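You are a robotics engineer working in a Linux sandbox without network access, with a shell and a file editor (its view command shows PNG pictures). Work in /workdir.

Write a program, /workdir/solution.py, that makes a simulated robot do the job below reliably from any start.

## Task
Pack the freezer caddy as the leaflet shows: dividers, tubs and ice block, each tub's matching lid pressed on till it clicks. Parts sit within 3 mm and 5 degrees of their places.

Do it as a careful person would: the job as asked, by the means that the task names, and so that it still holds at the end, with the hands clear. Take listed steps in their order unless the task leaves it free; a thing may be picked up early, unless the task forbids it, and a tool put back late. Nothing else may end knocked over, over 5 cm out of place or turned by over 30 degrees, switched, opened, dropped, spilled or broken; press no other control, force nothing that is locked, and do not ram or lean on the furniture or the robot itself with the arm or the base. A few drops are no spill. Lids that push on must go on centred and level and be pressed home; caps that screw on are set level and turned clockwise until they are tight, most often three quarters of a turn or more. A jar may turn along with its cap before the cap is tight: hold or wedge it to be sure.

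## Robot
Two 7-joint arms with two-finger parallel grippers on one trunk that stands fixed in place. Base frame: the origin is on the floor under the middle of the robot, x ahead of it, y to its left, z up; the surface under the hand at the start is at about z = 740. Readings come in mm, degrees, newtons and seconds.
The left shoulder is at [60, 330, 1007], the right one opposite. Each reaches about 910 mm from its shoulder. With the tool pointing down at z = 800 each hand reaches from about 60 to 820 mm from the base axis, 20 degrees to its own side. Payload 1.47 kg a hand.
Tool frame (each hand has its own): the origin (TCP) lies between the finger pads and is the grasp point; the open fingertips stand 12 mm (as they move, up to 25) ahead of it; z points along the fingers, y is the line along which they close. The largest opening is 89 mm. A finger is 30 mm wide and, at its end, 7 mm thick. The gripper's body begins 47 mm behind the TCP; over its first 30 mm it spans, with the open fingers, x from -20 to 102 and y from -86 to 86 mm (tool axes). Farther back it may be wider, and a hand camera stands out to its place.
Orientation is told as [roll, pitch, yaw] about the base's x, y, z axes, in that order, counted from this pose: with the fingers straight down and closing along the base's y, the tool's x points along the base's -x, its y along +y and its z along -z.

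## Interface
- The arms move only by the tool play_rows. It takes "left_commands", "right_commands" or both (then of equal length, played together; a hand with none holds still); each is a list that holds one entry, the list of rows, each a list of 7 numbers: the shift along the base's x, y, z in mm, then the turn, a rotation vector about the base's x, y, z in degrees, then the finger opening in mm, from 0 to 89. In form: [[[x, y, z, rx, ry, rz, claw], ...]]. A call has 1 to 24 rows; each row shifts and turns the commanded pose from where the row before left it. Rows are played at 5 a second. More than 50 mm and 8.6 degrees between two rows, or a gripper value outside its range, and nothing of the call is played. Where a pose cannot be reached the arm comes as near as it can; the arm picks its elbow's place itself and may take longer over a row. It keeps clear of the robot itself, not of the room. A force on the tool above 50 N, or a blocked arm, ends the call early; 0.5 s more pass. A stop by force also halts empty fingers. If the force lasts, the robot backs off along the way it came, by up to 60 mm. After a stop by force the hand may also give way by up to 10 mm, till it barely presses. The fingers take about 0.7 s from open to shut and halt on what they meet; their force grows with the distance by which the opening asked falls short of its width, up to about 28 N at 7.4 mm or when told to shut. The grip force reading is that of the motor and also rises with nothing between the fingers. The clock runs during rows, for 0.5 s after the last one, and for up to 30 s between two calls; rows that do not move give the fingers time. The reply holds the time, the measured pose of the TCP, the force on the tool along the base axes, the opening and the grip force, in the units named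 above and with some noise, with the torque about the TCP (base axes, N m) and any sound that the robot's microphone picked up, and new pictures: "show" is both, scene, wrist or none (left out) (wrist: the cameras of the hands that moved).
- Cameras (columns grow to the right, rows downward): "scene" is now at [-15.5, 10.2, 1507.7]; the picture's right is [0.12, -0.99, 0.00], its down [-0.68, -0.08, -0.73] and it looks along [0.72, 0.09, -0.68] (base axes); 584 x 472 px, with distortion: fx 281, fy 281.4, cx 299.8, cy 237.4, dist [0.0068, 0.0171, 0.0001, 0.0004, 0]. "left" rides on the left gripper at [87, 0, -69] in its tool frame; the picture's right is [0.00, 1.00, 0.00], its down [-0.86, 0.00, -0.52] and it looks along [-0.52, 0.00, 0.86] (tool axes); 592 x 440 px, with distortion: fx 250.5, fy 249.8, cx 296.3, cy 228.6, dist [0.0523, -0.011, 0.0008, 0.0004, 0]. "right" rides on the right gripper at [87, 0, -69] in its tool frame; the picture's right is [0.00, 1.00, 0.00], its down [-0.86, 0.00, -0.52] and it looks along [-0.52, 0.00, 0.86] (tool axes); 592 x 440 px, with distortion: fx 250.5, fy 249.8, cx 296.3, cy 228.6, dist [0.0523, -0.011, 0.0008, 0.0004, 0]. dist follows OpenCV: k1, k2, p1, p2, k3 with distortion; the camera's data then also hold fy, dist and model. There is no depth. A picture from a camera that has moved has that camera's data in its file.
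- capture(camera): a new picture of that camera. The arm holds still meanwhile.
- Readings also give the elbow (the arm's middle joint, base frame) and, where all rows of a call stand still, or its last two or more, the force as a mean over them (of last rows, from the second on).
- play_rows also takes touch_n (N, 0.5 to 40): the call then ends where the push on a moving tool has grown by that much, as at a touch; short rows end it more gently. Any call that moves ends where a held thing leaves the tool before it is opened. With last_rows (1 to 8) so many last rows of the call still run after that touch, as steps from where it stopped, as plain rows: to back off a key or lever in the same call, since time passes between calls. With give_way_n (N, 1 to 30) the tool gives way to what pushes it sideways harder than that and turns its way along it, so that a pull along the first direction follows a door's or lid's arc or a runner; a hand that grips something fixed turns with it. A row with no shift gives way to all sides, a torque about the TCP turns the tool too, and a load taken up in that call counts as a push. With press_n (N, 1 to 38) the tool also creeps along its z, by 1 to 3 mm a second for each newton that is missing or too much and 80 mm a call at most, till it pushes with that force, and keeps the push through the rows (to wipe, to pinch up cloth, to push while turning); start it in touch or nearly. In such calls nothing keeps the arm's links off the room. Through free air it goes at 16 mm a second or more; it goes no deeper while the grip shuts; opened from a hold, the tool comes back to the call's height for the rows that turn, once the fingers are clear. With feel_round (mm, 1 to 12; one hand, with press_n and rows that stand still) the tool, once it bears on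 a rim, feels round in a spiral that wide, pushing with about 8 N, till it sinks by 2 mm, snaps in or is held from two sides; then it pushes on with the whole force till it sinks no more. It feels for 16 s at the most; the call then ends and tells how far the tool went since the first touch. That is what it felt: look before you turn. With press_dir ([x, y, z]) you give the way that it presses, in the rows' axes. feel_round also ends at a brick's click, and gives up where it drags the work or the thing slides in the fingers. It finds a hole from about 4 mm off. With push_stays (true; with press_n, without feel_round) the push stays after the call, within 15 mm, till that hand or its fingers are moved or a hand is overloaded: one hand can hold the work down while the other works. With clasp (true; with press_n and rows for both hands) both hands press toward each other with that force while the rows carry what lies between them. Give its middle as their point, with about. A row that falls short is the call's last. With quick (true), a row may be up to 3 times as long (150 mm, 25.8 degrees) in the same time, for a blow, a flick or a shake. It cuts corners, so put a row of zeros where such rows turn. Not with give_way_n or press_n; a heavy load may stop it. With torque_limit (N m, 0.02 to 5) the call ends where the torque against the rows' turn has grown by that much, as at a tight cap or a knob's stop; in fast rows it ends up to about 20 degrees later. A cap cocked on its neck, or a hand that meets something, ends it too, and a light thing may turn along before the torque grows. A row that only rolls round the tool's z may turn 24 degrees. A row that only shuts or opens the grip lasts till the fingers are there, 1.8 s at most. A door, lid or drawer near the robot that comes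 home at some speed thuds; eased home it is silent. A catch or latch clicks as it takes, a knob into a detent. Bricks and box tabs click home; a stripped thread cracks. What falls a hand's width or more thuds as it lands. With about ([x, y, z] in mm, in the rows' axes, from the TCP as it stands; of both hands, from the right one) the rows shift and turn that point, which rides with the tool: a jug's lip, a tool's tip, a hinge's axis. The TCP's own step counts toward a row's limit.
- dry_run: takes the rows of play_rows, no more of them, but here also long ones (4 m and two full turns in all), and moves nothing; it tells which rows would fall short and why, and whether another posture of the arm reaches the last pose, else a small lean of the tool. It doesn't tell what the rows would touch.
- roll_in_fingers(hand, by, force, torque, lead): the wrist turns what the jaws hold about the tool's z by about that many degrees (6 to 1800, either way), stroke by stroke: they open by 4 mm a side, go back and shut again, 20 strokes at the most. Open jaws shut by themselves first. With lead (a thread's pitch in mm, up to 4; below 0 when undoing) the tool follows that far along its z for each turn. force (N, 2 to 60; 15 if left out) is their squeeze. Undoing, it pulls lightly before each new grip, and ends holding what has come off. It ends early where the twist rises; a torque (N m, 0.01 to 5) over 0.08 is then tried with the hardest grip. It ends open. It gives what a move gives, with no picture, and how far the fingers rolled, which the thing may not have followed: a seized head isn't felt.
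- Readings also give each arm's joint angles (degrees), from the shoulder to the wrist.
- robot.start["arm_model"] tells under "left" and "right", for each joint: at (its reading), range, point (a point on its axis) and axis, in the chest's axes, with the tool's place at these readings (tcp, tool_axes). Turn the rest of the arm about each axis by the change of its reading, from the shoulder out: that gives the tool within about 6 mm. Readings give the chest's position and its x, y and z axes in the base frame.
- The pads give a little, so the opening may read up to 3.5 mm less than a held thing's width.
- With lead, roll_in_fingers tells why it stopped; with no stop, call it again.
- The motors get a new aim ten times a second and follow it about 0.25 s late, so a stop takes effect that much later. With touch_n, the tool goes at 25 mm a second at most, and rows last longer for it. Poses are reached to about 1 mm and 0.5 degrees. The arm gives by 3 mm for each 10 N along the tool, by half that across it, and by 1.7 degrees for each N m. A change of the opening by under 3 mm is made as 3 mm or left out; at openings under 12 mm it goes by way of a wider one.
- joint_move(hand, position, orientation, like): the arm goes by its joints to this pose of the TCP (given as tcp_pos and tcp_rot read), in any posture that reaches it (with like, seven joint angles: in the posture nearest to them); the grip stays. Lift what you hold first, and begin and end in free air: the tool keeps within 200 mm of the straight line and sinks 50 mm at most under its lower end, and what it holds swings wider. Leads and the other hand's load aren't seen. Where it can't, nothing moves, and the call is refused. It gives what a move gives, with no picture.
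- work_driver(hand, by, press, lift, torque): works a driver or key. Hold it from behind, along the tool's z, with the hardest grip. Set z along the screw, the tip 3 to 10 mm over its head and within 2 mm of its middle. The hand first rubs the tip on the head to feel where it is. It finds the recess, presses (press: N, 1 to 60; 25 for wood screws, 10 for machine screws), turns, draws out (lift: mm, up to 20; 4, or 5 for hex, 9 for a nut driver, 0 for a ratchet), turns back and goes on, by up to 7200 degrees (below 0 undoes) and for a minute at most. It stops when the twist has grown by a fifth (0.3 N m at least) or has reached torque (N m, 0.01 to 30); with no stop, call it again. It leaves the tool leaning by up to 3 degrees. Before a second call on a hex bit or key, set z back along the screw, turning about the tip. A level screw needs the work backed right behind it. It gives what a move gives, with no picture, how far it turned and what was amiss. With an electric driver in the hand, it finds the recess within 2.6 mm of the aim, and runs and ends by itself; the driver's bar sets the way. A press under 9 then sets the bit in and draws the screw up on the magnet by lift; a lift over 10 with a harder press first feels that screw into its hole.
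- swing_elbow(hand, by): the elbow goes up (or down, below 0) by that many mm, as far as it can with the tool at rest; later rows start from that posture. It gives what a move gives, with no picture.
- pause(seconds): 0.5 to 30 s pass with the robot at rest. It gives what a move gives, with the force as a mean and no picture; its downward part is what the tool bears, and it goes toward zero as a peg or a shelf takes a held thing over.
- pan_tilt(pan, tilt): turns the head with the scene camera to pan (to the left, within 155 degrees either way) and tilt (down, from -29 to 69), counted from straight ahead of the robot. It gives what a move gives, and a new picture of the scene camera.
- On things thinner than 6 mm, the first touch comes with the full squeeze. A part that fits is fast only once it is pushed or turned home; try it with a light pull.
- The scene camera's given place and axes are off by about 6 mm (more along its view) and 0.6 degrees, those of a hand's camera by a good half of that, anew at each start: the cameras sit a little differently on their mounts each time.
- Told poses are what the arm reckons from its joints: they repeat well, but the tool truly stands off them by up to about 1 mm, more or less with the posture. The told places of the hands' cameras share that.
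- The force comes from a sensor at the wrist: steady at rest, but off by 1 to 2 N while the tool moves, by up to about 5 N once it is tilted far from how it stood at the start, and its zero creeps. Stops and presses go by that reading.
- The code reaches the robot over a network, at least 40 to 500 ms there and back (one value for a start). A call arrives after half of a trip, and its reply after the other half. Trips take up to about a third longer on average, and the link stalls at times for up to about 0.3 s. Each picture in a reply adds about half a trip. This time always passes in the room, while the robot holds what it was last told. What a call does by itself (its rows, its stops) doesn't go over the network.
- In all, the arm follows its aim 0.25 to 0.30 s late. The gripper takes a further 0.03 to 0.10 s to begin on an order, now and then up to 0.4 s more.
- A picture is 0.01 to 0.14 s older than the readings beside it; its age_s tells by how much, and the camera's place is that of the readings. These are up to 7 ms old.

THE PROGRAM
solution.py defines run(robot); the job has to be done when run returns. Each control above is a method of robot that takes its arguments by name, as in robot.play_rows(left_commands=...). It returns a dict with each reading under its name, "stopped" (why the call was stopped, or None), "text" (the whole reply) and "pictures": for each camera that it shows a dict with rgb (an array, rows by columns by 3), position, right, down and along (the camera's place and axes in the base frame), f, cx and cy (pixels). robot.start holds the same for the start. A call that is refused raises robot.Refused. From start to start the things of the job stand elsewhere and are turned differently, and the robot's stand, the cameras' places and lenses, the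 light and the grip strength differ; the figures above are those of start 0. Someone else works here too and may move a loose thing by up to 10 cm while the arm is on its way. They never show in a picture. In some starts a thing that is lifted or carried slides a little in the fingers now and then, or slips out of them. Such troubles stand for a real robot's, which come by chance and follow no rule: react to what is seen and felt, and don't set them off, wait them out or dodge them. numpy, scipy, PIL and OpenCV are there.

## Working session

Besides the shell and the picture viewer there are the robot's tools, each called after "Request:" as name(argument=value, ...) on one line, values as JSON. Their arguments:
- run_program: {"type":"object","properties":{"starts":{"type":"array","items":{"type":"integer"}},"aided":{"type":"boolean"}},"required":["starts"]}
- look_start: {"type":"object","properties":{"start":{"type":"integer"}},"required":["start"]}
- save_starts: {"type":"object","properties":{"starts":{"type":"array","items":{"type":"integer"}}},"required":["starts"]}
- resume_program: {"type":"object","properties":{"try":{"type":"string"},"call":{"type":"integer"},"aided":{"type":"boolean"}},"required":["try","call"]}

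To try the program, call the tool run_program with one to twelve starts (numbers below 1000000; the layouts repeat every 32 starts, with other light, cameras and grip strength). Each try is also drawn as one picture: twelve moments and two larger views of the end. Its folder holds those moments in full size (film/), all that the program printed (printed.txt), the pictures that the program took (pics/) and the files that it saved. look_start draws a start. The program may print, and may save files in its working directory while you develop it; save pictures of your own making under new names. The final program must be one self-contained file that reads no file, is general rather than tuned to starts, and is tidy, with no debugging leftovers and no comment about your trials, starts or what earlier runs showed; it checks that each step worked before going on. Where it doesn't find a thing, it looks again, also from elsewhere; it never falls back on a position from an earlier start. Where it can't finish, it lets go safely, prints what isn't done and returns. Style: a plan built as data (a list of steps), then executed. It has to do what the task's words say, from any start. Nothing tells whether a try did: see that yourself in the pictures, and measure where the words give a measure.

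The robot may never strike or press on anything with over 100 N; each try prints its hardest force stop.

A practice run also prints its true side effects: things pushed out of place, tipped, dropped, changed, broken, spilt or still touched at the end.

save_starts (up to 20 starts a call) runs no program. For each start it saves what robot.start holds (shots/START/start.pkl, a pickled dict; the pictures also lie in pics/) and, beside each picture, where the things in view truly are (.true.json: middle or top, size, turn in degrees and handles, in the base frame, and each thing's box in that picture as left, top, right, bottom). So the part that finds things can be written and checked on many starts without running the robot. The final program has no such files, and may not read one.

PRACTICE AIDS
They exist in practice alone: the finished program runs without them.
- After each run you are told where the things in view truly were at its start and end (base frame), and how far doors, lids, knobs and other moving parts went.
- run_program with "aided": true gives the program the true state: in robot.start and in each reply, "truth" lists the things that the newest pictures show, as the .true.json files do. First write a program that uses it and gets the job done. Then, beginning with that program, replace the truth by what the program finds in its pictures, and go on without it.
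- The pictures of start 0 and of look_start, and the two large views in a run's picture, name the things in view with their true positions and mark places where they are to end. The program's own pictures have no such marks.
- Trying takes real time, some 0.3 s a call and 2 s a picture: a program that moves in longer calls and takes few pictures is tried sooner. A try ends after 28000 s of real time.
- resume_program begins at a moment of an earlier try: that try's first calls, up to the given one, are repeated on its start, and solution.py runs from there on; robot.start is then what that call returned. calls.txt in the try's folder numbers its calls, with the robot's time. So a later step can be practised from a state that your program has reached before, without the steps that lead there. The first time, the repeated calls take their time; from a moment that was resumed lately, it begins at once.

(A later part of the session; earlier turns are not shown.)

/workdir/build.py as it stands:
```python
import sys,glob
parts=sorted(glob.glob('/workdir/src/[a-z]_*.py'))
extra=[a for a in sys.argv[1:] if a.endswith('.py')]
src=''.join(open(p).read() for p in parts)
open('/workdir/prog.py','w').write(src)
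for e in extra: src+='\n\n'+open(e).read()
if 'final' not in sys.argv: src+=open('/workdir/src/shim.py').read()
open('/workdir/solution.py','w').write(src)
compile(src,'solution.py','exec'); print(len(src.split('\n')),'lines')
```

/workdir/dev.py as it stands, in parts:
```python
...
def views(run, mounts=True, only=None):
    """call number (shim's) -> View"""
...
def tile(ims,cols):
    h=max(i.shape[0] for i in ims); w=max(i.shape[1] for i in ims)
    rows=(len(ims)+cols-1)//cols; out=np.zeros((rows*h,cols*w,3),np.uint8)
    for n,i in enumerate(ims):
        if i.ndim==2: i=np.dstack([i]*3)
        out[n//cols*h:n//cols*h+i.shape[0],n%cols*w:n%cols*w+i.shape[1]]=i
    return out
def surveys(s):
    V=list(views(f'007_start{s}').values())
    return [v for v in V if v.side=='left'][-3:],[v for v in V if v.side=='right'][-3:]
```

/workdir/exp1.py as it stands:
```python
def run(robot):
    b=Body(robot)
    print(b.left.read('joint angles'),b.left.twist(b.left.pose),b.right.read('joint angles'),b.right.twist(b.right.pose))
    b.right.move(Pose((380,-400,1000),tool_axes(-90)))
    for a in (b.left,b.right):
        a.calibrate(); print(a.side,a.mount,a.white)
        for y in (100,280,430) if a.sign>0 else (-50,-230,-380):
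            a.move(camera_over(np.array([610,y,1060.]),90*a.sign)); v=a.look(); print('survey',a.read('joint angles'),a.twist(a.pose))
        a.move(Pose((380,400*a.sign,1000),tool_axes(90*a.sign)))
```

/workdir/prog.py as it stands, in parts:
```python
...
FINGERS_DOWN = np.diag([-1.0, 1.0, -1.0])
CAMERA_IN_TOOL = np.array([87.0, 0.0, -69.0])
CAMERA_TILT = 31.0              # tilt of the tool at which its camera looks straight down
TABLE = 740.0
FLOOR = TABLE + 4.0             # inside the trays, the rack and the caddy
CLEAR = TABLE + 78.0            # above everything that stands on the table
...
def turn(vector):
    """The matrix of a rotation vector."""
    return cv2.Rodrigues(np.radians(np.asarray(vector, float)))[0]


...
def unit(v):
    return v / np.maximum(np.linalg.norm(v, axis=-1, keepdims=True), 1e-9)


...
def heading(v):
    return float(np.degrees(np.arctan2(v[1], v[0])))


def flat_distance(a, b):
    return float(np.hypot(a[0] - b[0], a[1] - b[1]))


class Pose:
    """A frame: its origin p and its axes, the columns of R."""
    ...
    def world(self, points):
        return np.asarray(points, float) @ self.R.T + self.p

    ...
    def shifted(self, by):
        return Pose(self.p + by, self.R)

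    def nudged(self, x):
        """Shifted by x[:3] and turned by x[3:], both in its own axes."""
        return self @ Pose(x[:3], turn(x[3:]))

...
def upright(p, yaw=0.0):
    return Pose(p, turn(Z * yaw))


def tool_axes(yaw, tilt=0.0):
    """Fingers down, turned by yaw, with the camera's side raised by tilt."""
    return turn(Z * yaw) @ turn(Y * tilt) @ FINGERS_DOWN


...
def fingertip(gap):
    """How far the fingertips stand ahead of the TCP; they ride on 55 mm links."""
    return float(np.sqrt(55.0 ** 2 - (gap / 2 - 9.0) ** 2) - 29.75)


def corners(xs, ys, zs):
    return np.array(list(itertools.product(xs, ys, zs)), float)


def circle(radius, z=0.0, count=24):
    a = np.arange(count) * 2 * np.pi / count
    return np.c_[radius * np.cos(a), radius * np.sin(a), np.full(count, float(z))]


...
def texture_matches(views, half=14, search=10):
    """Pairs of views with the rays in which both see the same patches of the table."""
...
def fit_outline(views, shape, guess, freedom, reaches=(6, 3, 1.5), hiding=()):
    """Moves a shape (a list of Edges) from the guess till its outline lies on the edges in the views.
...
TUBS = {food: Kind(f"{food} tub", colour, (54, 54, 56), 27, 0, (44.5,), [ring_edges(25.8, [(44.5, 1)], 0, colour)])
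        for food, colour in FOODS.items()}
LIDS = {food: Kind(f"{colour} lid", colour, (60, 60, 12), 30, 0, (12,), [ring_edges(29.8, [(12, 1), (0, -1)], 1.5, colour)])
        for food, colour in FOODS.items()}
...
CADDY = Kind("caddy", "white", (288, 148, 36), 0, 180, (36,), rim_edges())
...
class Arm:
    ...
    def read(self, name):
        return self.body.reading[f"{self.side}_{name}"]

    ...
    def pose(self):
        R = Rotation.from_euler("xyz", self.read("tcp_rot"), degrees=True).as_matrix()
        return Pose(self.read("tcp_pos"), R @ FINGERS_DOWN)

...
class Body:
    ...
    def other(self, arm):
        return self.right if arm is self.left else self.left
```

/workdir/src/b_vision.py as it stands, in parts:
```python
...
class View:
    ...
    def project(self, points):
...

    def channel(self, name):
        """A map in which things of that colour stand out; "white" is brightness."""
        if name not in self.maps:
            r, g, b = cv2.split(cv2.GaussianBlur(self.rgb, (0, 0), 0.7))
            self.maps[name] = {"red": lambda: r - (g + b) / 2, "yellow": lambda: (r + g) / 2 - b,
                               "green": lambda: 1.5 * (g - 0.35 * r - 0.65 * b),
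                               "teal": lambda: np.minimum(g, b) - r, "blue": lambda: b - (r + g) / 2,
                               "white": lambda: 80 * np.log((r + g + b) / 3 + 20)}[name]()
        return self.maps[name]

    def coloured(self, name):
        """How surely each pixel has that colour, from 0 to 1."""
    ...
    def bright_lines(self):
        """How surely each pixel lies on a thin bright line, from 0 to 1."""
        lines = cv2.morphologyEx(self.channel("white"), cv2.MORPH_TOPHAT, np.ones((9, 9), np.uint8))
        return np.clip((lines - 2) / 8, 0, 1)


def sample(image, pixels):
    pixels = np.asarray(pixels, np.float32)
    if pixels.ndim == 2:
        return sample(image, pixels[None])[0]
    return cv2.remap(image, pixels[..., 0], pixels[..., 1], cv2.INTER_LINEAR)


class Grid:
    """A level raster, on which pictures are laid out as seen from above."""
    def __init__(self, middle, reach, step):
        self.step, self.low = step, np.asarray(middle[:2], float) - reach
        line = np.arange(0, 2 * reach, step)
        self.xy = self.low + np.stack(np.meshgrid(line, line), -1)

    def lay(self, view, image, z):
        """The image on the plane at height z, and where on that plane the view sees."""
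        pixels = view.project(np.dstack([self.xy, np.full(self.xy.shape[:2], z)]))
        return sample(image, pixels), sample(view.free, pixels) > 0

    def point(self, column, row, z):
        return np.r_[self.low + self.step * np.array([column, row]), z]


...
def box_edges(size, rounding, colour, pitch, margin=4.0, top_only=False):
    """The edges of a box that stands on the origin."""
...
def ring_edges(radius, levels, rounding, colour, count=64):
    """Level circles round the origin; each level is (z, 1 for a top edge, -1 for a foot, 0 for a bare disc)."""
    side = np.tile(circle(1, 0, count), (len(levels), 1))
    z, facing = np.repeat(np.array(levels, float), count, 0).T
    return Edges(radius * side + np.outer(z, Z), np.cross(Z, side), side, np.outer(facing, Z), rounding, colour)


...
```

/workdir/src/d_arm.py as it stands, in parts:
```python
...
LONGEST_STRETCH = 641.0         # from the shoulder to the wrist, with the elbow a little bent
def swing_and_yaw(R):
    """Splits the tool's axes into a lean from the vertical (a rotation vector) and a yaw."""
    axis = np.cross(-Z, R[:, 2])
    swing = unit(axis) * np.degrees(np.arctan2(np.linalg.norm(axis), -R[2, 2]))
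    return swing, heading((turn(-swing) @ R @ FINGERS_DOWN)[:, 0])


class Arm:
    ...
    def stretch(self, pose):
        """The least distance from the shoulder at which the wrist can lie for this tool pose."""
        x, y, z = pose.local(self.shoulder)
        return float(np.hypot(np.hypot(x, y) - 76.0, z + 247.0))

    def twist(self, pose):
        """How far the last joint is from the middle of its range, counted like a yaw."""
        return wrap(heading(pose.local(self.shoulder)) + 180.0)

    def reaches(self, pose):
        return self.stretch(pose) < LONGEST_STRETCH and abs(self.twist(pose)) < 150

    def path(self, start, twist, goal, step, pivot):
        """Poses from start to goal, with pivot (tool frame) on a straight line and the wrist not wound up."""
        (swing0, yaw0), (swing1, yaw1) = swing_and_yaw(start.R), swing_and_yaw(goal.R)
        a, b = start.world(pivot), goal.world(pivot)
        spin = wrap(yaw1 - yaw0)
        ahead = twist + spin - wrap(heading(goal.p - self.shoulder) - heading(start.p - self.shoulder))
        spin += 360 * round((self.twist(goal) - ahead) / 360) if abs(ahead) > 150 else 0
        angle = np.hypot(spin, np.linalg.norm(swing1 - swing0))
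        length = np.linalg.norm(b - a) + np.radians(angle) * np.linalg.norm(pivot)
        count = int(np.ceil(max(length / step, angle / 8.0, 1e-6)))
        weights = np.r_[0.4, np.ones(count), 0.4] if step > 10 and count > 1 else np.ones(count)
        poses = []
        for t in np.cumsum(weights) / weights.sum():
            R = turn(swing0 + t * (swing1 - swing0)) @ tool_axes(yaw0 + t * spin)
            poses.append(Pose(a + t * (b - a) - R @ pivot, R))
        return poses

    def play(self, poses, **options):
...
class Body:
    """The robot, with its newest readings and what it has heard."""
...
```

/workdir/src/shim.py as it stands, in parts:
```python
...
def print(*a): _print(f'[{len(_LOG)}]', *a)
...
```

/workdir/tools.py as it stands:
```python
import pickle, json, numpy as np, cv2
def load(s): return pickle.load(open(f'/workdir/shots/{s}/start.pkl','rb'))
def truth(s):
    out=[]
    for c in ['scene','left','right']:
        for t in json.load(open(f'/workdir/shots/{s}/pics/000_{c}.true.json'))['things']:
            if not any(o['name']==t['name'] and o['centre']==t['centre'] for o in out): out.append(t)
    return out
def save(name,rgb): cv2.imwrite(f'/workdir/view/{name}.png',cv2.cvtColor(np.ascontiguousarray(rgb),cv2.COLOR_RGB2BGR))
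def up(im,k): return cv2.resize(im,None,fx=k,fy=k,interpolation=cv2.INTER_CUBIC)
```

View /workdir/view/a.png

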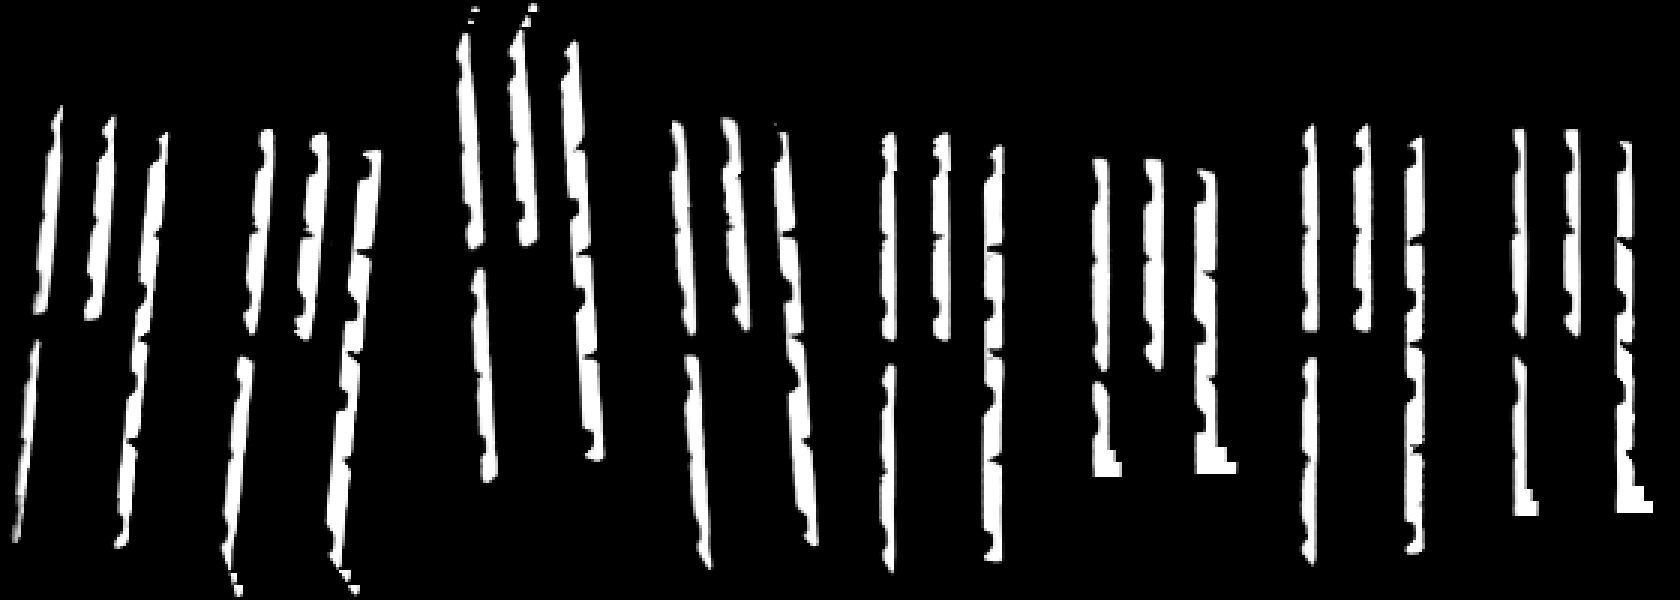

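```bash
cd /workdir && cat > m3.py <<'EOF'
from dev import *
for s,side in ((5,'right'),(8,'right'),(13,'left'),(0,'left'),(0,'right')):
    V=[v for v in views(f'007_start{s}').values() if v.side==side]
    cal=V[:8]
    M=texture_matches(cal)
    def on_table(camera, rays,z=TABLE):
        d = rays @ camera.R.T
        return camera.p[:2] + d[:, :2] * (z - camera.p[2]) / d[:, 2:]
    print('==',s,side,[(a,b,len(h)) for a,b,h,t in M])
    R=np.concatenate([on_table(cal[a].camera,h)-on_table(cal[b].camera,t) for a,b,h,t in M]); print('median',np.median(np.abs(R)))
    print('pair means',np.array([np.median(on_table(cal[a].camera,h)-on_table(cal[b].camera,t),0) for a,b,h,t in M]).T)
    def misses(x):
        cams=[v.told.nudged(x[:6]) for v in cal]
        return np.concatenate([(on_table(cams[a],h,TABLE+x[6])-on_table(cams[b],t,TABLE+x[6])).ravel() for a,b,h,t in M])
    r=least_squares(misses,np.zeros(7),loss='cauchy',f_scale=.5); print('free z',r.x,np.median(np.abs(r.fun)))
    def misses2(x):
        cams=[v.told.nudged(x[:6]) for v in cal]
        f=np.array([1+x[6]/100,1+x[7]/100,1])
        return np.concatenate([(on_table(cams[a],h*f)-on_table(cams[b],t*f)).ravel() for a,b,h,t in M])
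    r=least_squares(misses2,np.zeros(8),loss='cauchy',f_scale=.5); print('free f',r.x,np.median(np.abs(r.fun)))
    T={}
    for v in V:
        for t in v.truth: T[(t['name'],tuple(t['centre']))]=t
    for k,v in enumerate(V):
        out=[]
        for t in T.values():
            if t['name']=='tub lid': kind=LIDS['tomato']
            elif 'tomato' in t['name']: kind=TUBS['tomato']
            elif 'caddy' in t['name']: kind=CADDY
            else: continue
            p=np.array(t['centre']); p[2]=740 if kind is CADDY else 744
            f=fit_outline([v],kind.shape,upright(p,t['yaw']),(5,5,0,0,0,2*(kind is CADDY)))
            if f.support>.7 and f.count>20: out.append(f'{kind.name[:5]} {(f.pose.p-p)[:2]}')
        print(k,v.camera.p.round(),out)
EOF
python3 m3.py
```

```text
== 5 right [(0, 1, 49), (0, 2, 44), (0, 3, 38), (0, 4, 37), (0, 5, 36), (0, 6, 38), (0, 7, 29), (1, 2, 35), (1, 3, 30), (1, 4, 26), (1, 5, 25), (1, 6, 33), (1, 7, 27), (2, 3, 38), (2, 4, 34), (2, 5, 37), (2, 6, 24), (2, 7, 27), (3, 4, 40), (3, 5, 40), (3, 6, 26), (3, 7, 32), (4, 5, 34), (4, 6, 23), (4, 7, 28), (5, 6, 23), (5, 7, 35), (6, 7, 31)]
median 0.4955350756645771
pair means [[-0.04  0.51 -0.09  1.42  0.18  0.53  0.88  0.51 -0.07  1.27  0.16  0.63  0.95 -0.95  0.73 -0.47  0.14  0.27  1.98  0.54  0.74  1.13 -1.29 -0.61 -0.34  0.39  0.64  0.45]
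 [ 0.39  0.05  0.2  -0.34 -0.48 -0.39 -0.17 -0.33 -0.27 -0.54 -0.99 -0.95 -0.87  0.05  0.05 -0.42 -0.4  -0.38 -0.17 -0.45 -0.66 -0.3  -0.44 -0.26 -0.11  0.18  0.42  0.08]]
free z [ 0.54  2.35 -8.64 -0.28 -0.43  0.39 -1.15] 0.49860257702107447
free f [  0.68   3.21 -10.14  -0.22  -0.47   0.47  -0.65  -0.46] 0.4753834220280737
0 [ 329. -167.  978.] ['red l [-0.41 -1.42]', 'red l [ 1.46 -1.94]']
1 [ 454. -168.  978.] ['red l [-1.13 -0.39]']
2 [ 453. -292.  978.] ['caddy [ 2.46 -3.17]']
3 [ 339. -302.  977.] ['red l [-0.67 -1.38]', 'red l [ 3.53 -1.55]', 'red l [ 4.18 -2.88]']
4 [ 438. -230.  978.] ['caddy [ 1.53 -3.02]', 'red l [-3.09  1.11]']
5 [ 391. -229.  980.] ['caddy [ 0.6  -2.14]', 'red l [ 0.2  -0.59]']
6 [362. -99. 909.] ['red l [-2.07 -0.23]']
7 [392. -91. 917.] []
8 [ 612.  -53. 1068.] ['caddy [ 2.93 -2.36]', 'red l [ 0.49 -2.84]']
9 [ 612. -233. 1068.] ['caddy [ 4.27 -3.09]', 'red l [-0.28 -2.43]', 'red l [ 1.84 -2.36]', 'red l [ 1.   -3.87]']
10 [ 612. -384. 1068.] ['red l [ 0.78 -2.51]', 'red l [ 2.99 -3.53]', 'red l [ 2.04 -4.47]']
== 8 right [(0, 1, 56), (0, 2, 45), (0, 3, 37), (0, 4, 35), (0, 5, 41), (0, 6, 57), (0, 7, 39), (1, 2, 42), (1, 3, 33), (1, 4, 25), (1, 5, 32), (1, 6, 51), (1, 7, 41), (2, 3, 32), (2, 4, 24), (2, 5, 39), (2, 6, 39), (2, 7, 40), (3, 4, 34), (3, 5, 40), (3, 6, 28), (3, 7, 34), (4, 5, 37), (4, 6, 26), (4, 7, 30), (5, 6, 31), (5, 7, 43), (6, 7, 39)]
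median 0.18460757732393063
pair means [[-0.11 -0.21  0.04  0.09 -0.1  -0.1  -0.23 -0.08  0.18  0.26  0.09  0.04  0.03  0.25  0.27  0.14  0.09  0.03  0.07 -0.11 -0.15 -0.19 -0.2  -0.18 -0.24 -0.04 -0.13 -0.05]
 [ 0.11 -0.08  0.1  -0.09  0.41  0.02 -0.19 -0.14  0.02 -0.17  0.35 -0.07 -0.26  0.27  0.1   0.57  0.09 -0.09 -0.11  0.32 -0.07 -0.34  0.48  0.09 -0.15 -0.39 -0.63 -0.19]]
free z [-0.97 -0.59  0.42  0.1  -0.2  -0.65 -0.68] 0.16795424976797335
free f [-0.78 -0.21  0.25  0.12 -0.25 -0.59 -0.1  -0.  ] 0.18209642165177797
0 [ 327. -169.  967.] ['caddy [-3.05 -0.77]', 'red l [-2.33 -0.42]', 'red l [-2.36 -0.1 ]']
1 [ 450. -168.  968.] ['red l [-1.91  0.05]']
2 [ 451. -292.  968.] []
3 [ 340. -302.  968.] ['red l [-2.87 -0.08]', 'red l [-2.64 -0.33]', 'red l [-3.18 -0.8 ]']
4 [ 438. -230.  968.] ['red l [-2.56  0.59]']
5 [ 389. -226.  970.] ['red l [-2.48 -0.42]']
6 [ 358. -104.  901.] ['red l [-2.21 -0.25]']
7 [388. -93. 908.] []
8 [ 607.  -50. 1058.] ['red l [-1.57 -0.36]']
9 [ 607. -230. 1059.] ['red l [-1.66 -1.1 ]', 'red l [-1.76 -0.69]', 'red l [-1.38 -1.02]']
10 [ 607. -380. 1059.] ['red l [-2.13 -1.51]', 'red l [-1.97 -0.99]', 'red l [-1.81 -1.2 ]']
== 13 left [(0, 1, 74), (0, 2, 65), (0, 3, 70), (0, 4, 65), (0, 5, 61), (0, 6, 69), (0, 7, 54), (1, 2, 70), (1, 3, 67), (1, 4, 61), (1, 5, 61), (1, 6, 67), (1, 7, 62), (2, 3, 67), (2, 4, 53), (2, 5, 63), (2, 6, 53), (2, 7, 59), (3, 4, 62), (3, 5, 68), (3, 6, 57), (3, 7, 60), (4, 5, 48), (4, 6, 52), (4, 7, 47), (5, 6, 47), (5, 7, 66), (6, 7, 44)]
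median 0.24244979023940516
pair means [[-0.39 -0.23 -0.38 -0.29 -0.01 -0.37 -0.62  0.18  0.03  0.13  0.39  0.07 -0.22 -0.13 -0.08  0.2  -0.19 -0.39  0.1   0.32  0.02 -0.27  0.3  -0.07 -0.34 -0.37 -0.62 -0.28]
 [-0.07  0.03  0.07  0.14 -0.31  0.    0.18  0.07  0.06  0.22 -0.26  0.16  0.27  0.03  0.1  -0.34  0.1   0.15  0.13 -0.43  0.04  0.08 -0.5  -0.04  0.01  0.39  0.52  0.12]]
free z [ 1.88 -3.12 -4.43 -0.1  -0.05  0.14 -0.62] 0.1990569114319385
free f [ 1.72 -2.44 -4.26 -0.01 -0.01  0.07 -0.08  0.12] 0.2411430195129043
0 [325. 168. 972.] []
1 [454. 165. 972.] []
2 [456. 294. 972.] ['caddy [-0.85  2.69]']
3 [339. 307. 972.] ['red l [-2.36  3.53]', 'red l [-3.5   1.42]']
4 [442. 228. 974.] ['caddy [-1.26  1.54]']
5 [388. 224. 976.] ['caddy [-2.37 -0.42]']
6 [358.  99. 903.] ['tomat [-1.01  0.39]', 'tomat [0.52 0.6 ]']
7 [388.  89. 911.] ['caddy [-1.58 -1.42]']
8 [ 607.   99. 1065.] ['caddy [-0.29  1.66]', 'red l [-1.31  1.96]', 'red l [-1.18  2.12]']
9 [ 608.  279. 1064.] ['caddy [-0.67  1.62]', 'tomat [-1.6   0.17]']
10 [ 608.  429. 1065.] ['caddy [-1.08  1.96]', 'tomat [-1.44  1.02]', 'tomat [-1.43  1.35]', 'tomat [-2.34  0.95]']
== 0 left [(0, 1, 42), (0, 2, 44), (0, 3, 58), (0, 4, 60), (0, 5, 44), (0, 6, 41), (0, 7, 35), (1, 2, 46), (1, 3, 49), (1, 4, 47), (1, 5, 45), (1, 6, 39), (1, 7, 35), (2, 3, 56), (2, 4, 47), (2, 5, 54), (2, 6, 29), (2, 7, 41), (3, 4, 60), (3, 5, 57), (3, 6, 41), (3, 7, 45), (4, 5, 48), (4, 6, 40), (4, 7, 34), (5, 6, 31), (5, 7, 50), (6, 7, 22)]
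median 0.24453126490122656
pair means [[-0.16  0.17 -0.03  0.14  0.05  0.14  0.3   0.27  0.09  0.31  0.13  0.36  0.46 -0.19 -0.   -0.13 -0.01  0.14  0.21  0.07  0.24  0.36 -0.13  0.04  0.17  0.12  0.27  0.14]
 [-0.47 -0.18 -0.37 -0.25 -0.63 -0.08  0.08  0.23  0.06  0.21 -0.21  0.41  0.48 -0.2  -0.06 -0.42  0.06  0.22  0.18 -0.28  0.28  0.41 -0.39  0.33  0.31  0.5   0.71  0.27]]
free z [-1.03  1.03 -8.28 -0.08 -0.03  0.18 -1.18] 0.1668034146979096
free f [-1.28  2.61 -6.26  0.19  0.03  0.1   0.49  0.79] 0.22587375241838004
0 [327. 165. 975.] []
1 [454. 166. 975.] ['caddy [-0.74 -0.11]']
2 [452. 293. 975.] ['caddy [-1.19 -0.47]']
3 [338. 301. 975.] []
4 [438. 230. 976.] ['caddy [-1.42 -0.34]']
5 [392. 226. 978.] ['caddy [-1.99  0.05]']
6 [360.  98. 906.] ['caddy [-2.2  -0.74]', 'tomat [-0.73  0.5 ]']
7 [390.  90. 915.] []
8 [ 611.  101. 1066.] ['caddy [-0.78 -0.25]', 'red l [-1.78 -0.75]']
9 [ 610.  282. 1067.] ['caddy [-0.62 -0.42]', 'tomat [-1.   -1.11]', 'tomat [-1.33 -1.07]']
10 [ 611.  431. 1067.] ['caddy [-0.18  0.02]', 'tomat [-0.72 -0.72]', 'tomat [-0.43 -1.22]', 'tomat [-0.9  -0.82]']
== 0 right [(0, 1, 64), (0, 2, 56), (0, 3, 49), (0, 4, 50), (0, 5, 53), (0, 6, 68), (0, 7, 46), (1, 2, 55), (1, 3, 37), (1, 4, 40), (1, 5, 42), (1, 6, 60), (1, 7, 41), (2, 3, 40), (2, 4, 41), (2, 5, 45), (2, 6, 44), (2, 7, 41), (3, 4, 46), (3, 5, 49), (3, 6, 40), (3, 7, 37), (4, 5, 43), (4, 6, 38), (4, 7, 33), (5, 6, 41), (5, 7, 46), (6, 7, 45)]
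median 0.21221491992473318
pair means [[-0.02  0.04  0.09  0.2   0.03 -0.08  0.18  0.05  0.03  0.08  0.02 -0.05  0.19 -0.1  -0.02 -0.02 -0.09  0.11  0.08  0.02  0.    0.15 -0.02 -0.04  0.11  0.02  0.15  0.22]
 [ 0.08 -0.23  0.13  0.16  0.48 -0.44 -0.24 -0.28  0.04  0.13  0.32 -0.48 -0.34  0.38  0.47  0.78 -0.2   0.05  0.07  0.35 -0.27 -0.27  0.36 -0.33 -0.36 -0.71 -0.69  0.09]]
free z [-4.85 -0.93  0.53  0.29  0.21 -0.28 -0.98] 0.1763620477619412
free f [-4.59 -0.04  0.6   0.41  0.14 -0.19 -0.14  0.12] 0.2131716576807321
0 [ 326. -170.  968.] ['caddy [1.84 0.7 ]', 'red l [ 1.85 -1.53]', 'red l [ 2.17 -1.09]']
1 [ 449. -163.  967.] []
2 [ 456. -287.  967.] ['caddy [2.65 0.75]']
3 [ 345. -303.  967.] ['red l [ 1.3  -0.76]', 'red l [ 1.04 -1.19]']
4 [ 440. -224.  968.] ['caddy [2.29 0.2 ]']
5 [ 386. -224.  969.] ['caddy [ 2.11 -0.8 ]']
6 [ 356. -102.  900.] []
7 [386. -92. 907.] []
8 [ 606.  -49. 1058.] ['caddy [1.45 1.11]', 'red l [ 0.22 -0.09]', 'red l [-0.44 -0.41]']
9 [ 606. -229. 1059.] ['caddy [1.98 0.62]', 'red l [ 1.19 -0.27]', 'red l [ 0.7  -0.35]', 'red l [ 0.36 -0.87]']
10 [ 606. -378. 1058.] ['red l [ 1.1  -0.75]', 'red l [ 0.77 -0.98]', 'red l [ 0.46 -1.03]']
```

```bash
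cd /workdir && cat > src/c_things.py <<'EOF'
# ---------------------------------------------------------------- things

@dataclass(eq=False)
class Kind:
    """A sort of thing. Its origin is the middle of its foot, and its length lies along x."""
    name: str
    size: tuple
    corner: float = 0.0         # the radius of its corners, seen from above
    period: float = 180.0       # the turn after which it looks the same; 0 if it is round
    wall: float = 0.0           # the thickness of its wall, if it is open above
    colour: str = "white"
    levels: tuple = ()          # heights at which its colour fills its outline
    shape: tuple = ()

    def distance(self, points):
        """How far points in its frame lie outside it, seen from above."""
        q = np.abs(points[..., :2]) - np.array(self.size[:2]) / 2 + self.corner
        outside = np.linalg.norm(np.maximum(q, 0), axis=-1) + np.minimum(q.max(-1), 0) - self.corner
        return np.maximum(outside, -outside - self.wall) if self.wall else outside

    def hull(self):
        length, width, height = self.size
        if self.period:
            return corners((-length / 2, length / 2), (-width / 2, width / 2), (0, height))
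        return np.r_[circle(length / 2), circle(length / 2, height)]


@dataclass(eq=False)
class Thing:
    kind: Kind
    pose: Pose

    def hull(self):
        return self.pose.world(self.kind.hull())

    def distance(self, points):
        """How far points lie beside or above it."""
        local = self.pose.local(points)
        return np.maximum(self.kind.distance(local), local[..., 2] - self.kind.size[2])


def divider(name, length):
    return Kind(name, (length, 4, 36), colour="teal", levels=(13, 23, 33),
                shape=(box_edges((length, 4, 36), 0.5, "teal", 4, 5),))


def rim_edges():
    """Both edges of the caddy's rim, which is brighter than what lies beside it."""
    outer, inner = (box_edges((288 - less, 148 - less, 36), 0, "white", 4, 5, top_only=True) for less in (0, 8))
    outer.top = inner.top = np.zeros(3)
    inner.side = -inner.side
    return outer, inner


FOODS = {"tomato": "red", "broth": "yellow", "spinach": "green"}
TUBS = {food: Kind(f"{food} tub", (54, 54, 56), 27, 0, colour=colour, levels=(44.5,),
                   shape=(ring_edges(25.8, [(44.5, 1)], 0, colour),)) for food, colour in FOODS.items()}
LIDS = {food: Kind(f"{colour} lid", (60, 60, 12), 30, 0, colour=colour, levels=(12,),
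                   shape=(ring_edges(29.8, [(12, 1), (0, -1)], 1.5, colour),)) for food, colour in FOODS.items()}
LONG, SHORT = divider("long divider", 279), divider("short divider", 139)
ICE = Kind("ice block", (56, 56, 65), 6, 90, colour="blue", levels=(55,),
           shape=(box_edges((56, 56, 57), 5, "blue", 3, 8),))
CADDY = Kind("caddy", (288, 148, 36), wall=4, shape=rim_edges())
PARTS = [LONG, SHORT, ICE, *TUBS.values(), *LIDS.values()]


def refit(views, thing, within, hiding=()):
    """The pose of a thing that stands level within so many mm of where it is thought to be, or None."""
    kind = thing.kind
    freedom = (within, within, 1, 0, 0, 100 * within / kind.size[0] if kind.period else 0)
    fit = fit_outline(views, kind.shape, thing.pose, freedom, (1.5 * within, 3, 1.5), hiding)
    return fit if fit.support > 0.55 and fit.count > 15 else None


def laid_out(views, images, heights):
    """A grid over the table, and on it each view's image: its least over the heights, masked where unseen."""
    grid, layers = Grid((600, np.mean([view.camera.p[1] for view in views])), 460, 2.0), []
    for view, image in zip(views, images):
        layer, seen = zip(*[grid.lay(view, image, z) for z in heights])
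        layers.append(np.ma.array(np.min(layer, 0), mask=~np.all(seen, 0)))
    return grid, np.ma.stack(layers)


def blobs(grid, mask, z):
    """The pose, length and width of each patch of the mask."""
    for contour in cv2.findContours(np.uint8(mask), cv2.RETR_EXTERNAL, cv2.CHAIN_APPROX_NONE)[0]:
        middle, sides, yaw = cv2.minAreaRect(contour)
        yield (upright(grid.point(*middle, z), yaw + 90 * (sides[1] > sides[0])),
               grid.step * (np.sort(sides)[::-1] + 1))


def find_caddy(views, hiding=()):
    """Searches the table for the bright line of the caddy's rim."""
    grid, layers = laid_out(views, [view.bright_lines() for view in views], [TABLE + CADDY.size[2]])
    layer, best = np.float32(layers.mean(0).filled(0)), (0.0, None)
    offsets = Grid((0, 0), 172, grid.step).xy
    for yaw in np.arange(0, 180, 2.0):
        apart = CADDY.distance(offsets @ turn(Z * yaw)[:2, :2])
        rim, beside = np.clip(0.5 - apart / 2, 0, 1), np.abs(apart - 7) < 2
        score = cv2.filter2D(layer, -1, rim / rim.sum() - beside / beside.sum(), borderType=cv2.BORDER_CONSTANT)
        _, top, _, place = cv2.minMaxLoc(score)
        if top > best[0]:
            best = (top, upright(grid.point(*place, TABLE), yaw))
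    return best[1] and refit(views, Thing(CADDY, best[1]), 4, hiding)


def find_parts(views):
    """The parts that stand in sight of two views or more, found by their colour, size and height."""
    found = []
    for kind in PARTS:
        grid, layers = laid_out(views, [view.coloured(kind.colour) for view in views], FLOOR + np.array(kind.levels))
        for guess, size in blobs(grid, layers.min(0).filled(0) > 0.4, FLOOR):
            sights = sum(view.sees(guess.p + Z * kind.levels[-1]) for view in views)
            if sights > 1 and np.all(np.abs(size - kind.size[:2]) < 14):
                fit = refit(views, Thing(kind, guess), 4)
                if fit:
                    found.append((fit.support, Thing(kind, upright([*fit.pose.p[:2], FLOOR], fit.pose.yaw))))
    things = []
    for _, thing in sorted(found, key=lambda entry: -entry[0]):
        if all(other.distance(thing.pose.p) > 0 for other in things):
            things.append(thing)
    return things


def find_trays(views):
    """The dark trays, whose rims are in the fingers' way."""
    grid, layers = laid_out(views, [view.channel("white") - np.percentile(view.channel("white"), 75) for view in views],
                            [FLOOR + 5])
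    dark = cv2.morphologyEx(np.uint8(layers.mean(0).filled(0) < -48), cv2.MORPH_OPEN, np.ones((3, 3), np.uint8))
    return [Thing(Kind("tray", (*size, 11), 10, wall=9), pose) for pose, size in blobs(grid, dark, TABLE)
            if size[1] > 180]
EOF
python3 - <<'EOF'
s=open('/workdir/src/b_vision.py').read()
s=s.replace('''    def channel(self, name):''','''    def sees(self, point):
        return bool(sample(self.free, self.project([point]))[0])

    def channel(self, name):''')
open('/workdir/src/b_vision.py','w').write(s)
EOF
cat > m2.py <<'EOF'
from dev import *
import time
ims=[]
for s in (0,5,8,13,21,24):
    l,r=surveys(s)
    T={}
    for v in l+r:
        for t in v.truth: T[(t['name'],tuple(t['centre']))]=t
    print('== start',s)
    for vs in (l,r,l+r):
        t0=time.time(); th=find_parts(vs); t0=time.time()-t0
        out=[]
        for t in th:
            tt=min(T.values(),key=lambda u:flat_distance(u['centre'],t.pose.p))
            e=(t.pose.p-tt['centre'])[:2]
            out.append(f"{t.kind.name.split()[0][:3]+t.kind.name.split()[1][:1]}"+(f"{np.hypot(*e):.0f}" if np.abs(e).max()<20 else "?"))
        print('%.1fs'%t0,len(th),' '.join(sorted(out)))
    vs=l+r
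    tr=find_trays(vs); print([(t.pose.p.round(),round(t.pose.yaw),np.round(t.kind.size)) for t in tr])
    grid,layers=laid_out(vs,[v.channel('white')-np.percentile(v.channel('white'),75) for v in vs],[749])
    im=np.uint8(np.clip(200+2*layers.mean(0).filled(0),0,255)); im=np.dstack([im]*3)
    for t in tr: im[np.abs(t.distance(np.dstack([grid.xy,np.full(im.shape[:2],745)])))<1]=(255,0,0)
    ims.append(im[:,130:370])
save('a',tile(ims,6))
EOF
python3 build.py exp1.py && python3 m2.py
```

```text
704 lines
== start 0
1.5s 8 brot2 iceb2 lond3 shod2 spit1 tomt1 tomt1 tomt1
1.6s 8 grel? grel? redl1 redl1 shod2 shod2 yell? yell?
2.6s 14 brot2 grel? grel? iceb2 redl1 redl1 shod1 shod2 spit1 tomt1 tomt1 tomt1 yell? yell?
[(array([746., 189., 740.]), 90, array([592., 438.,  11.])), (array([ 653., -257.,  740.]), 178, array([291., 278.,  11.]))]
== start 5
1.1s 8 brot1 iceb1 shod0 spit0 spit1 tomt0 tomt0 tomt1
1.1s 10 grel? grel? lond5 redl3 redl4 shod4 shod5 tomt6 yell? yell?
2.3s 18 brot1 grel? grel? iceb1 lond5 redl3 redl4 shod4 shod5 shod5 spit0 spit1 tomt0 tomt0 tomt1 tomt6 yell? yell?
[(array([748., 198., 740.]), 119, array([652., 407.,  11.])), (array([ 651., -304.,  740.]), 179, array([291., 267.,  11.]))]
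== start 8
1.1s 8 brot0 brot0 iceb1 shod0 spit1 tomt0 tomt1 tomt1
1.1s 8 grel? grel? redl2 redl3 shod1 shod2 yell2 yell?
2.4s 17 brot0 brot0 grel? grel? iceb1 redl2 redl3 shod0 shod1 shod2 shod? spit1 tomt0 tomt1 tomt1 yell2 yell?
[(array([682., 346., 740.]), 0, array([314., 278.,  11.])), (array([ 643., -312.,  740.]), 178, array([295., 259.,  11.]))]
== start 13
1.0s 6 iceb1 lond2 shod1 shod2 shod2 tomt2
1.3s 7 grel? grel? redl1 redl2 redl2 yell? yell?
2.0s 13 grel? grel? iceb1 lond1 redl1 redl1 redl2 shod0 shod0 shod1 tomt2 yell? yell?
[(array([ 635., -145.,  740.]), 180, array([288., 286.,  11.]))]
== start 21
1.1s 4 brot1 iceb1 lond1 tomt1
1.1s 6 grel? redl1 redl1 redl2 yell? yell?
2.4s 12 brot1 grel? iceb1 redl1 redl1 redl1 shod0 shod0 shod1 tomt1 yell? yell?
[(array([666., 383., 740.]), 180, array([314., 200.,  11.])), (array([ 644., -238.,  740.]), 2, array([290., 277.,  11.]))]
== start 24
1.1s 6 brot1 iceb2 lond1 shod1 spit1 tomt1
1.3s 7 grel? grel? redl1 redl1 redl1 yell? yell?
2.2s 14 brot1 grel? grel? iceb2 lond1 redl1 redl1 redl1 shod0 shod1 spit1 tomt1 yell? yell?
[(array([628., 385., 740.]), 180, array([310., 200.,  11.])), (array([ 594., -234.,  740.]), 177, array([290., 277.,  11.]))]
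```

View /workdir/view/a.png

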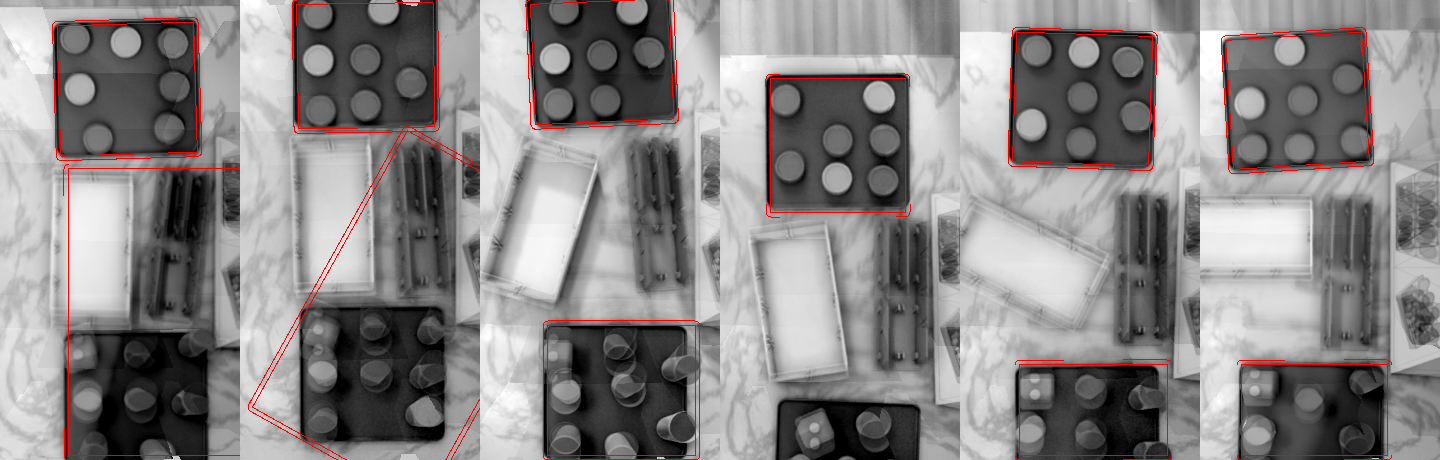

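```bash
cd /workdir && python3 - <<'EOF'
s=open('src/b_vision.py').read()
s=s.replace('''        self.step, self.low = step, np.asarray(middle[:2], float) - reach
        line = np.arange(0, 2 * reach, step)
        self.xy = self.low + np.stack(np.meshgrid(line, line), -1)
''','''        self.step, self.low = step, np.asarray(middle[:2], float) - reach
        self.xy = self.low + np.stack(np.meshgrid(*[np.arange(0, 2 * r, step) for r in np.broadcast_to(reach, 2)]), -1)
''')
open('src/b_vision.py','w').write(s)
s=open('src/c_things.py').read()
s=s.replace("for view in views])), 460, 2.0), []","for view in views])), (340, 520), 2.0), []")
s=s.replace("            if size[1] > 180]","            if 200 < size[1] <= size[0] < 350]")
open('src/c_things.py','w').write(s)
s=open('src/d_arm.py').read()
s=s.replace('''    """Splits the tool's axes into a lean from the vertical (a rotation vector) and a yaw."""
    axis = np.cross(-Z, R[:, 2])
    swing = unit(axis) * np.degrees(np.arctan2(np.linalg.norm(axis), -R[2, 2]))
    return swing, heading((turn(-swing) @ R @ FINGERS_DOWN)[:, 0])
''','''    """Splits the tool's axes into a lean from the vertical (a rotation vector) and a yaw that follows it."""
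    axis = np.cross(-Z, R[:, 2])
    swing = unit(axis) * np.degrees(np.arctan2(np.linalg.norm(axis), -R[2, 2]))
    yaw = heading((turn(-swing) @ R @ FINGERS_DOWN)[:, 0])
    return turn(-Z * yaw) @ swing, yaw
''')
s=s.replace('''    def reaches(self, pose):
        return self.stretch(pose) < LONGEST_STRETCH and abs(self.twist(pose)) < 150
''','''    def strain(self, pose):
        """0 for an easy pose, 1 at the end of the reach or of the last joint's range, and steeply more beyond."""
        return (max(0.0, (self.stretch(pose) - LONGEST_STRETCH + 25) / 25) ** 3
                + max(0.0, (abs(self.twist(pose)) - 90) / 50) ** 3)

    def within_reach(self, pose):
        """The pose, drawn toward the shoulder as far as need be."""
        inward = unit((self.shoulder - pose.p) * (1, 1, 0))
        return pose.shifted(1.1 * max(0.0, self.stretch(pose) - LONGEST_STRETCH) * inward)
''')
s=s.replace('''            R = turn(swing0 + t * (swing1 - swing0)) @ tool_axes(yaw0 + t * spin)
            poses.append(Pose(a + t * (b - a) - R @ pivot, R))
        return poses
''','''            R = turn(Z * (yaw0 + t * spin)) @ turn(swing0 + t * (swing1 - swing0)) @ FINGERS_DOWN
            pose = Pose(a + t * (b - a) - R @ pivot, R)
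            poses.append(self.within_reach(pose) if abs(spin) > 20 else pose)
        return poses
''')
open('src/d_arm.py','w').write(s)
EOF
cat > src/e_grips.py <<'EOF'


# ---------------------------------------------------------------- choosing grips

@dataclass
class Handle:
    """How a kind of thing is held."""
    width: float                # between the pads
    opening: float              # of the fingers as they come and go
    low: float                  # of the fingertips over the thing's foot
    tilts: tuple                # of the tool, about the line along which it closes
    shifts: tuple = (0,)        # of the grip along the thing, toward the wrist
    leans: tuple = (0,)         # of the tool across the thing as it picks, which the thing can follow
    period: float = 0.0         # the turn after which the grip is the same; 0 if the grip is on something round


def handle_of(kind):
    if kind is LONG:
        return Handle(4, 24, 14, (0, 10, 20, 30), (35, 105), (0, -2, 2, -4, 4, -6, 6, -8, 8), 180)
    if kind is SHORT:
        return Handle(4, 24, 14, (0, 10, 20, 30), (35,), (0, -2, 2, -4, 4, -6, 6), 180)
    if kind is ICE:
        return Handle(18, 40, 58, (0, 5, 10))
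    if kind in TUBS.values():
        return Handle(54, 66, 39, (0, 5, 10, 15, 20))
    return Handle(60, 72, 1.5, (0, 5, 10, 15, 20, 25, 30))


def holds(kind):
    """Poses of the tool in the thing's frame, each with its cost."""
    handle = handle_of(kind)
    for tilt, shift in itertools.product(handle.tilts, handle.shifts):
        R = tool_axes(0, tilt)
        aside = 0.0 if handle.period else min(9.0, 0.45 * tilt)
        tip = np.array([shift - aside, 0, handle.low + 15 * np.sin(np.radians(tilt))])
        cost = ((tilt - 10) / 30) ** 2 if handle.period else tilt / 15
        yield Pose(tip - R[:, 2] * fingertip(handle.width), R), cost + 0.002 * shift


def gripper_points(gap):
    """Points on the fingers, the gripper's body and its camera, in the tool frame."""
    tip, half = fingertip(gap), gap / 2
    finger = np.r_[corners(np.linspace(-15, 15, 5), (half + 7,), (tip, tip - 12, tip - 25, tip - 38)),
                   corners((-9, 0, 9), (half + 12.5,), (tip - 8, tip - 22, tip - 38)),
                   corners((-15, 15), (half + 18,), (tip - 38,)), corners((-15, 15), (half + 44,), (tip - 66,)),
                   corners((-22, 60, 104), (0, 48), (-47, -77))]
    return np.r_[finger, finger * (1, -1, 1)]


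def clearance(tool, points, obstacles):
    near = [thing for thing in obstacles if flat_distance(thing.pose.p, tool.p) < 130 + thing.kind.size[0] / 2]
    return min([thing.distance(tool.world(points)).min() for thing in near], default=np.inf)


def lifted(tool, held=np.zeros((0, 3))):
    """The tool pose, raised till the fingers and the points that they hold are above everything."""
    lowest = tool.world(np.r_[corners((-15, 15), (-20, 20), (25,)), held])[:, 2].min()
    return tool.shifted(Z * max(0.0, CLEAR - lowest))


def viewpoint(tool, point, bearing):
    """The tool pose, shifted level till its camera sees the point so many degrees beyond its axis."""
    ray = tool.R @ turn(Y * (bearing - CAMERA_TILT)) @ Z
    eye = tool.world(CAMERA_IN_TOOL)
    return tool.shifted(point - eye - ray * (point[2] - eye[2]) / ray[2])


@dataclass
class Grip:
    """A way to bring a thing to its place: the tool lies at frame @ hold."""
    arm: Arm
    hold: Pose
    pick: Pose                  # the frame at which it is picked, in the thing's frame
    place: Pose                 # the frame at which it is set down, in the place's frame
    cost: float


def best_frame(arm, kind, hold, pose, frames, obstacles):
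    """The cheapest of the frames (each with its own cost) for the hold, at a thing or a place with this pose."""
    points, best = gripper_points(handle_of(kind).opening), (np.inf, None)
    for frame, cost in frames:
        tool = pose @ frame @ hold
        cost += 3 * max(arm.strain(tool), arm.strain(tool.shifted(Z * 70))) + abs(arm.twist(tool)) / 300
        if cost < best[0]:
            cost += (max(0.0, 7 - clearance(tool, points, obstacles)) / 3) ** 2
            best = min(best, (cost, frame), key=lambda entry: entry[0])
    return best


def choose_grip(arms, thing, around_thing, place, around_place):
    """The arm, hold and turns that are easiest to reach and keep farthest from the things around."""
    kind, handle = thing.kind, handle_of(thing.kind)
    turns = np.arange(0, 360, handle.period or 5)
    picks = [(Pose(R=turn(Z * yaw) @ turn(X * lean)), (lean / 4) ** 2) for yaw in turns for lean in handle.leans]
    grips = []
    for arm, (hold, cost) in itertools.product(arms, holds(kind)):
        pick_cost, pick = best_frame(arm, kind, hold, thing.pose, picks, around_thing)
        yaws = pick.yaw + np.arange(0, 360, kind.period) if kind.period else turns
        place_cost, set_down = best_frame(arm, kind, hold, place, [(upright((0, 0, 0), yaw), 0.0) for yaw in yaws],
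                                          around_place)
        grips.append(Grip(arm, hold, pick, set_down, cost + pick_cost + place_cost))
    return min(grips, key=lambda grip: grip.cost)
EOF
cat > m4.py <<'EOF'
from dev import *
from tools import load,truth
import time
class R: pass
def leaflet(long):
    p=long.p
    return Thing(Kind('leaflet',(420,330,10)),Pose((p[0]+35+82+8.7,p[1],745+143-5),turn(Y*30)@turn(Y*-90)@turn(Z*90)))
KN={'long divider':LONG,'short divider':SHORT,'ice block':ICE,'frozen tomato tub':TUBS['tomato'],'frozen broth tub':TUBS['broth'],'frozen spinach tub':TUBS['spinach'],'tub lid':LIDS['tomato']}
for s in range(32):
    r=R(); r.start=load(s); b=Body(r)
    T=truth(s); things=[Thing(KN[t['name']],upright((*t['centre'][:2],744),t['yaw'])) for t in T if t['name'] in KN]
    c=[t for t in T if 'caddy' in t['name']][0]; caddy=upright((*c['centre'][:2],740),c['yaw'])
    lf=leaflet([t for t in things if t.kind is LONG][0].pose)
    cells=[(u,n) for u in (-105,-35,35,105) for n in (-35,35)]
    out=[]; t0=time.time()
    def rep(g,t,pl):
        a=g.arm; pk=t.pose@g.pick@g.hold; pt=pl@g.place@g.hold
        return f"{a.side[0]}{g.cost:.1f}(t{np.degrees(np.arccos(-g.hold.R[2,2])):.0f},l{np.degrees(np.arccos(min(1,g.pick.R[2,2]))):.0f},{a.stretch(pk):.0f}/{a.stretch(pt):.0f})"
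    for t in things:
        around=[o for o in things if o is not t]+[lf]
        if t.kind is LONG: places=[upright((0,0,4))]
        elif t.kind is SHORT: places=[upright((u,0,4),90) for u in (-70,70)]
        else: places=[upright((u,n,4 if t.kind not in LIDS.values() else 52)) for u,n in ((-105,35),(105,35),(105,-35),(-105,-35))]
        gs=[]
        for p in places:
            pl=caddy@p
            ar=[lf]+([Thing(Kind('x',(60,60,60),30,0),caddy@upright((u,n,4))) for u,n in cells if flat_distance((u,n),p.p)>1] if t.kind not in (LONG,SHORT) else [])
            gs.append((choose_grip((b.left,b.right),t,around,pl,ar),t,pl))
        g=max(gs,key=lambda g:g[0].cost)
        if g[0].cost>4: out.append(t.kind.name+':'+rep(*g))
    print(s,'%.0fs'%(time.time()-t0),c['centre'][:2],c['yaw'],' '.join(out),flush=True)
EOF
python3 build.py exp1.py && timeout 550 python3 m4.py
```

```text
814 lines
0 9s [584.0, 62.0] -89.0 
1 6s [567.0, -40.0] -83.0 long divider:r4.1(t30,l4,635/463)
2 6s [527.0, 95.0] 170.0 long divider:l4.6(t20,l6,632/266)
3 7s [543.0, 56.0] -82.0 
4 10s [587.0, 159.0] -95.0 
5 9s [585.0, 1.0] -92.0 
6 8s [519.0, 46.0] -100.0 
7 7s [489.0, 5.0] -81.0 
8 5s [523.0, 9.0] 107.0 
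9 6s [553.0, 100.0] -89.0 
10 7s [519.0, 154.0] -88.0 
11 6s [524.0, 111.0] 175.0 long divider:l4.1(t30,l6,630/232)
12 6s [529.0, -62.0] 155.0 long divider:r5.5(t30,l6,635/371)
13 7s [560.0, 170.0] -98.0 long divider:l4.8(t10,l6,631/446)
14 6s [479.0, 111.0] 169.0 
15 8s [563.0, -15.0] -101.0 long divider:l6.2(t30,l8,632/484)
16 9s [553.0, 2.0] -87.0 long divider:r4.7(t30,l6,632/438)
17 8s [522.0, 104.0] -87.0 
18 8s [571.0, -9.0] -101.0 
19 8s [523.0, 11.0] 173.0 long divider:r4.1(t30,l6,628/359)
20 11s [612.0, 9.0] -92.0 long divider:l6.2(t30,l8,632/490)
21 8s [530.0, 89.0] 27.0 long divider:l4.8(t20,l6,633/367)
22 8s [546.0, 106.0] -89.0 
23 10s [535.0, -41.0] 3.0 long divider:l6.1(t30,l8,632/376)
24 9s [480.0, 39.0] 0.0 
25 8s [541.0, -57.0] -93.0 
26 7s [523.0, -4.0] 93.0 
27 8s [482.0, 4.0] 14.0 
28 7s [546.0, -61.0] -86.0 
29 8s [582.0, 28.0] -93.0 
30 10s [518.0, 155.0] -101.0 
31 7s [517.0, -81.0] -89.0 
```

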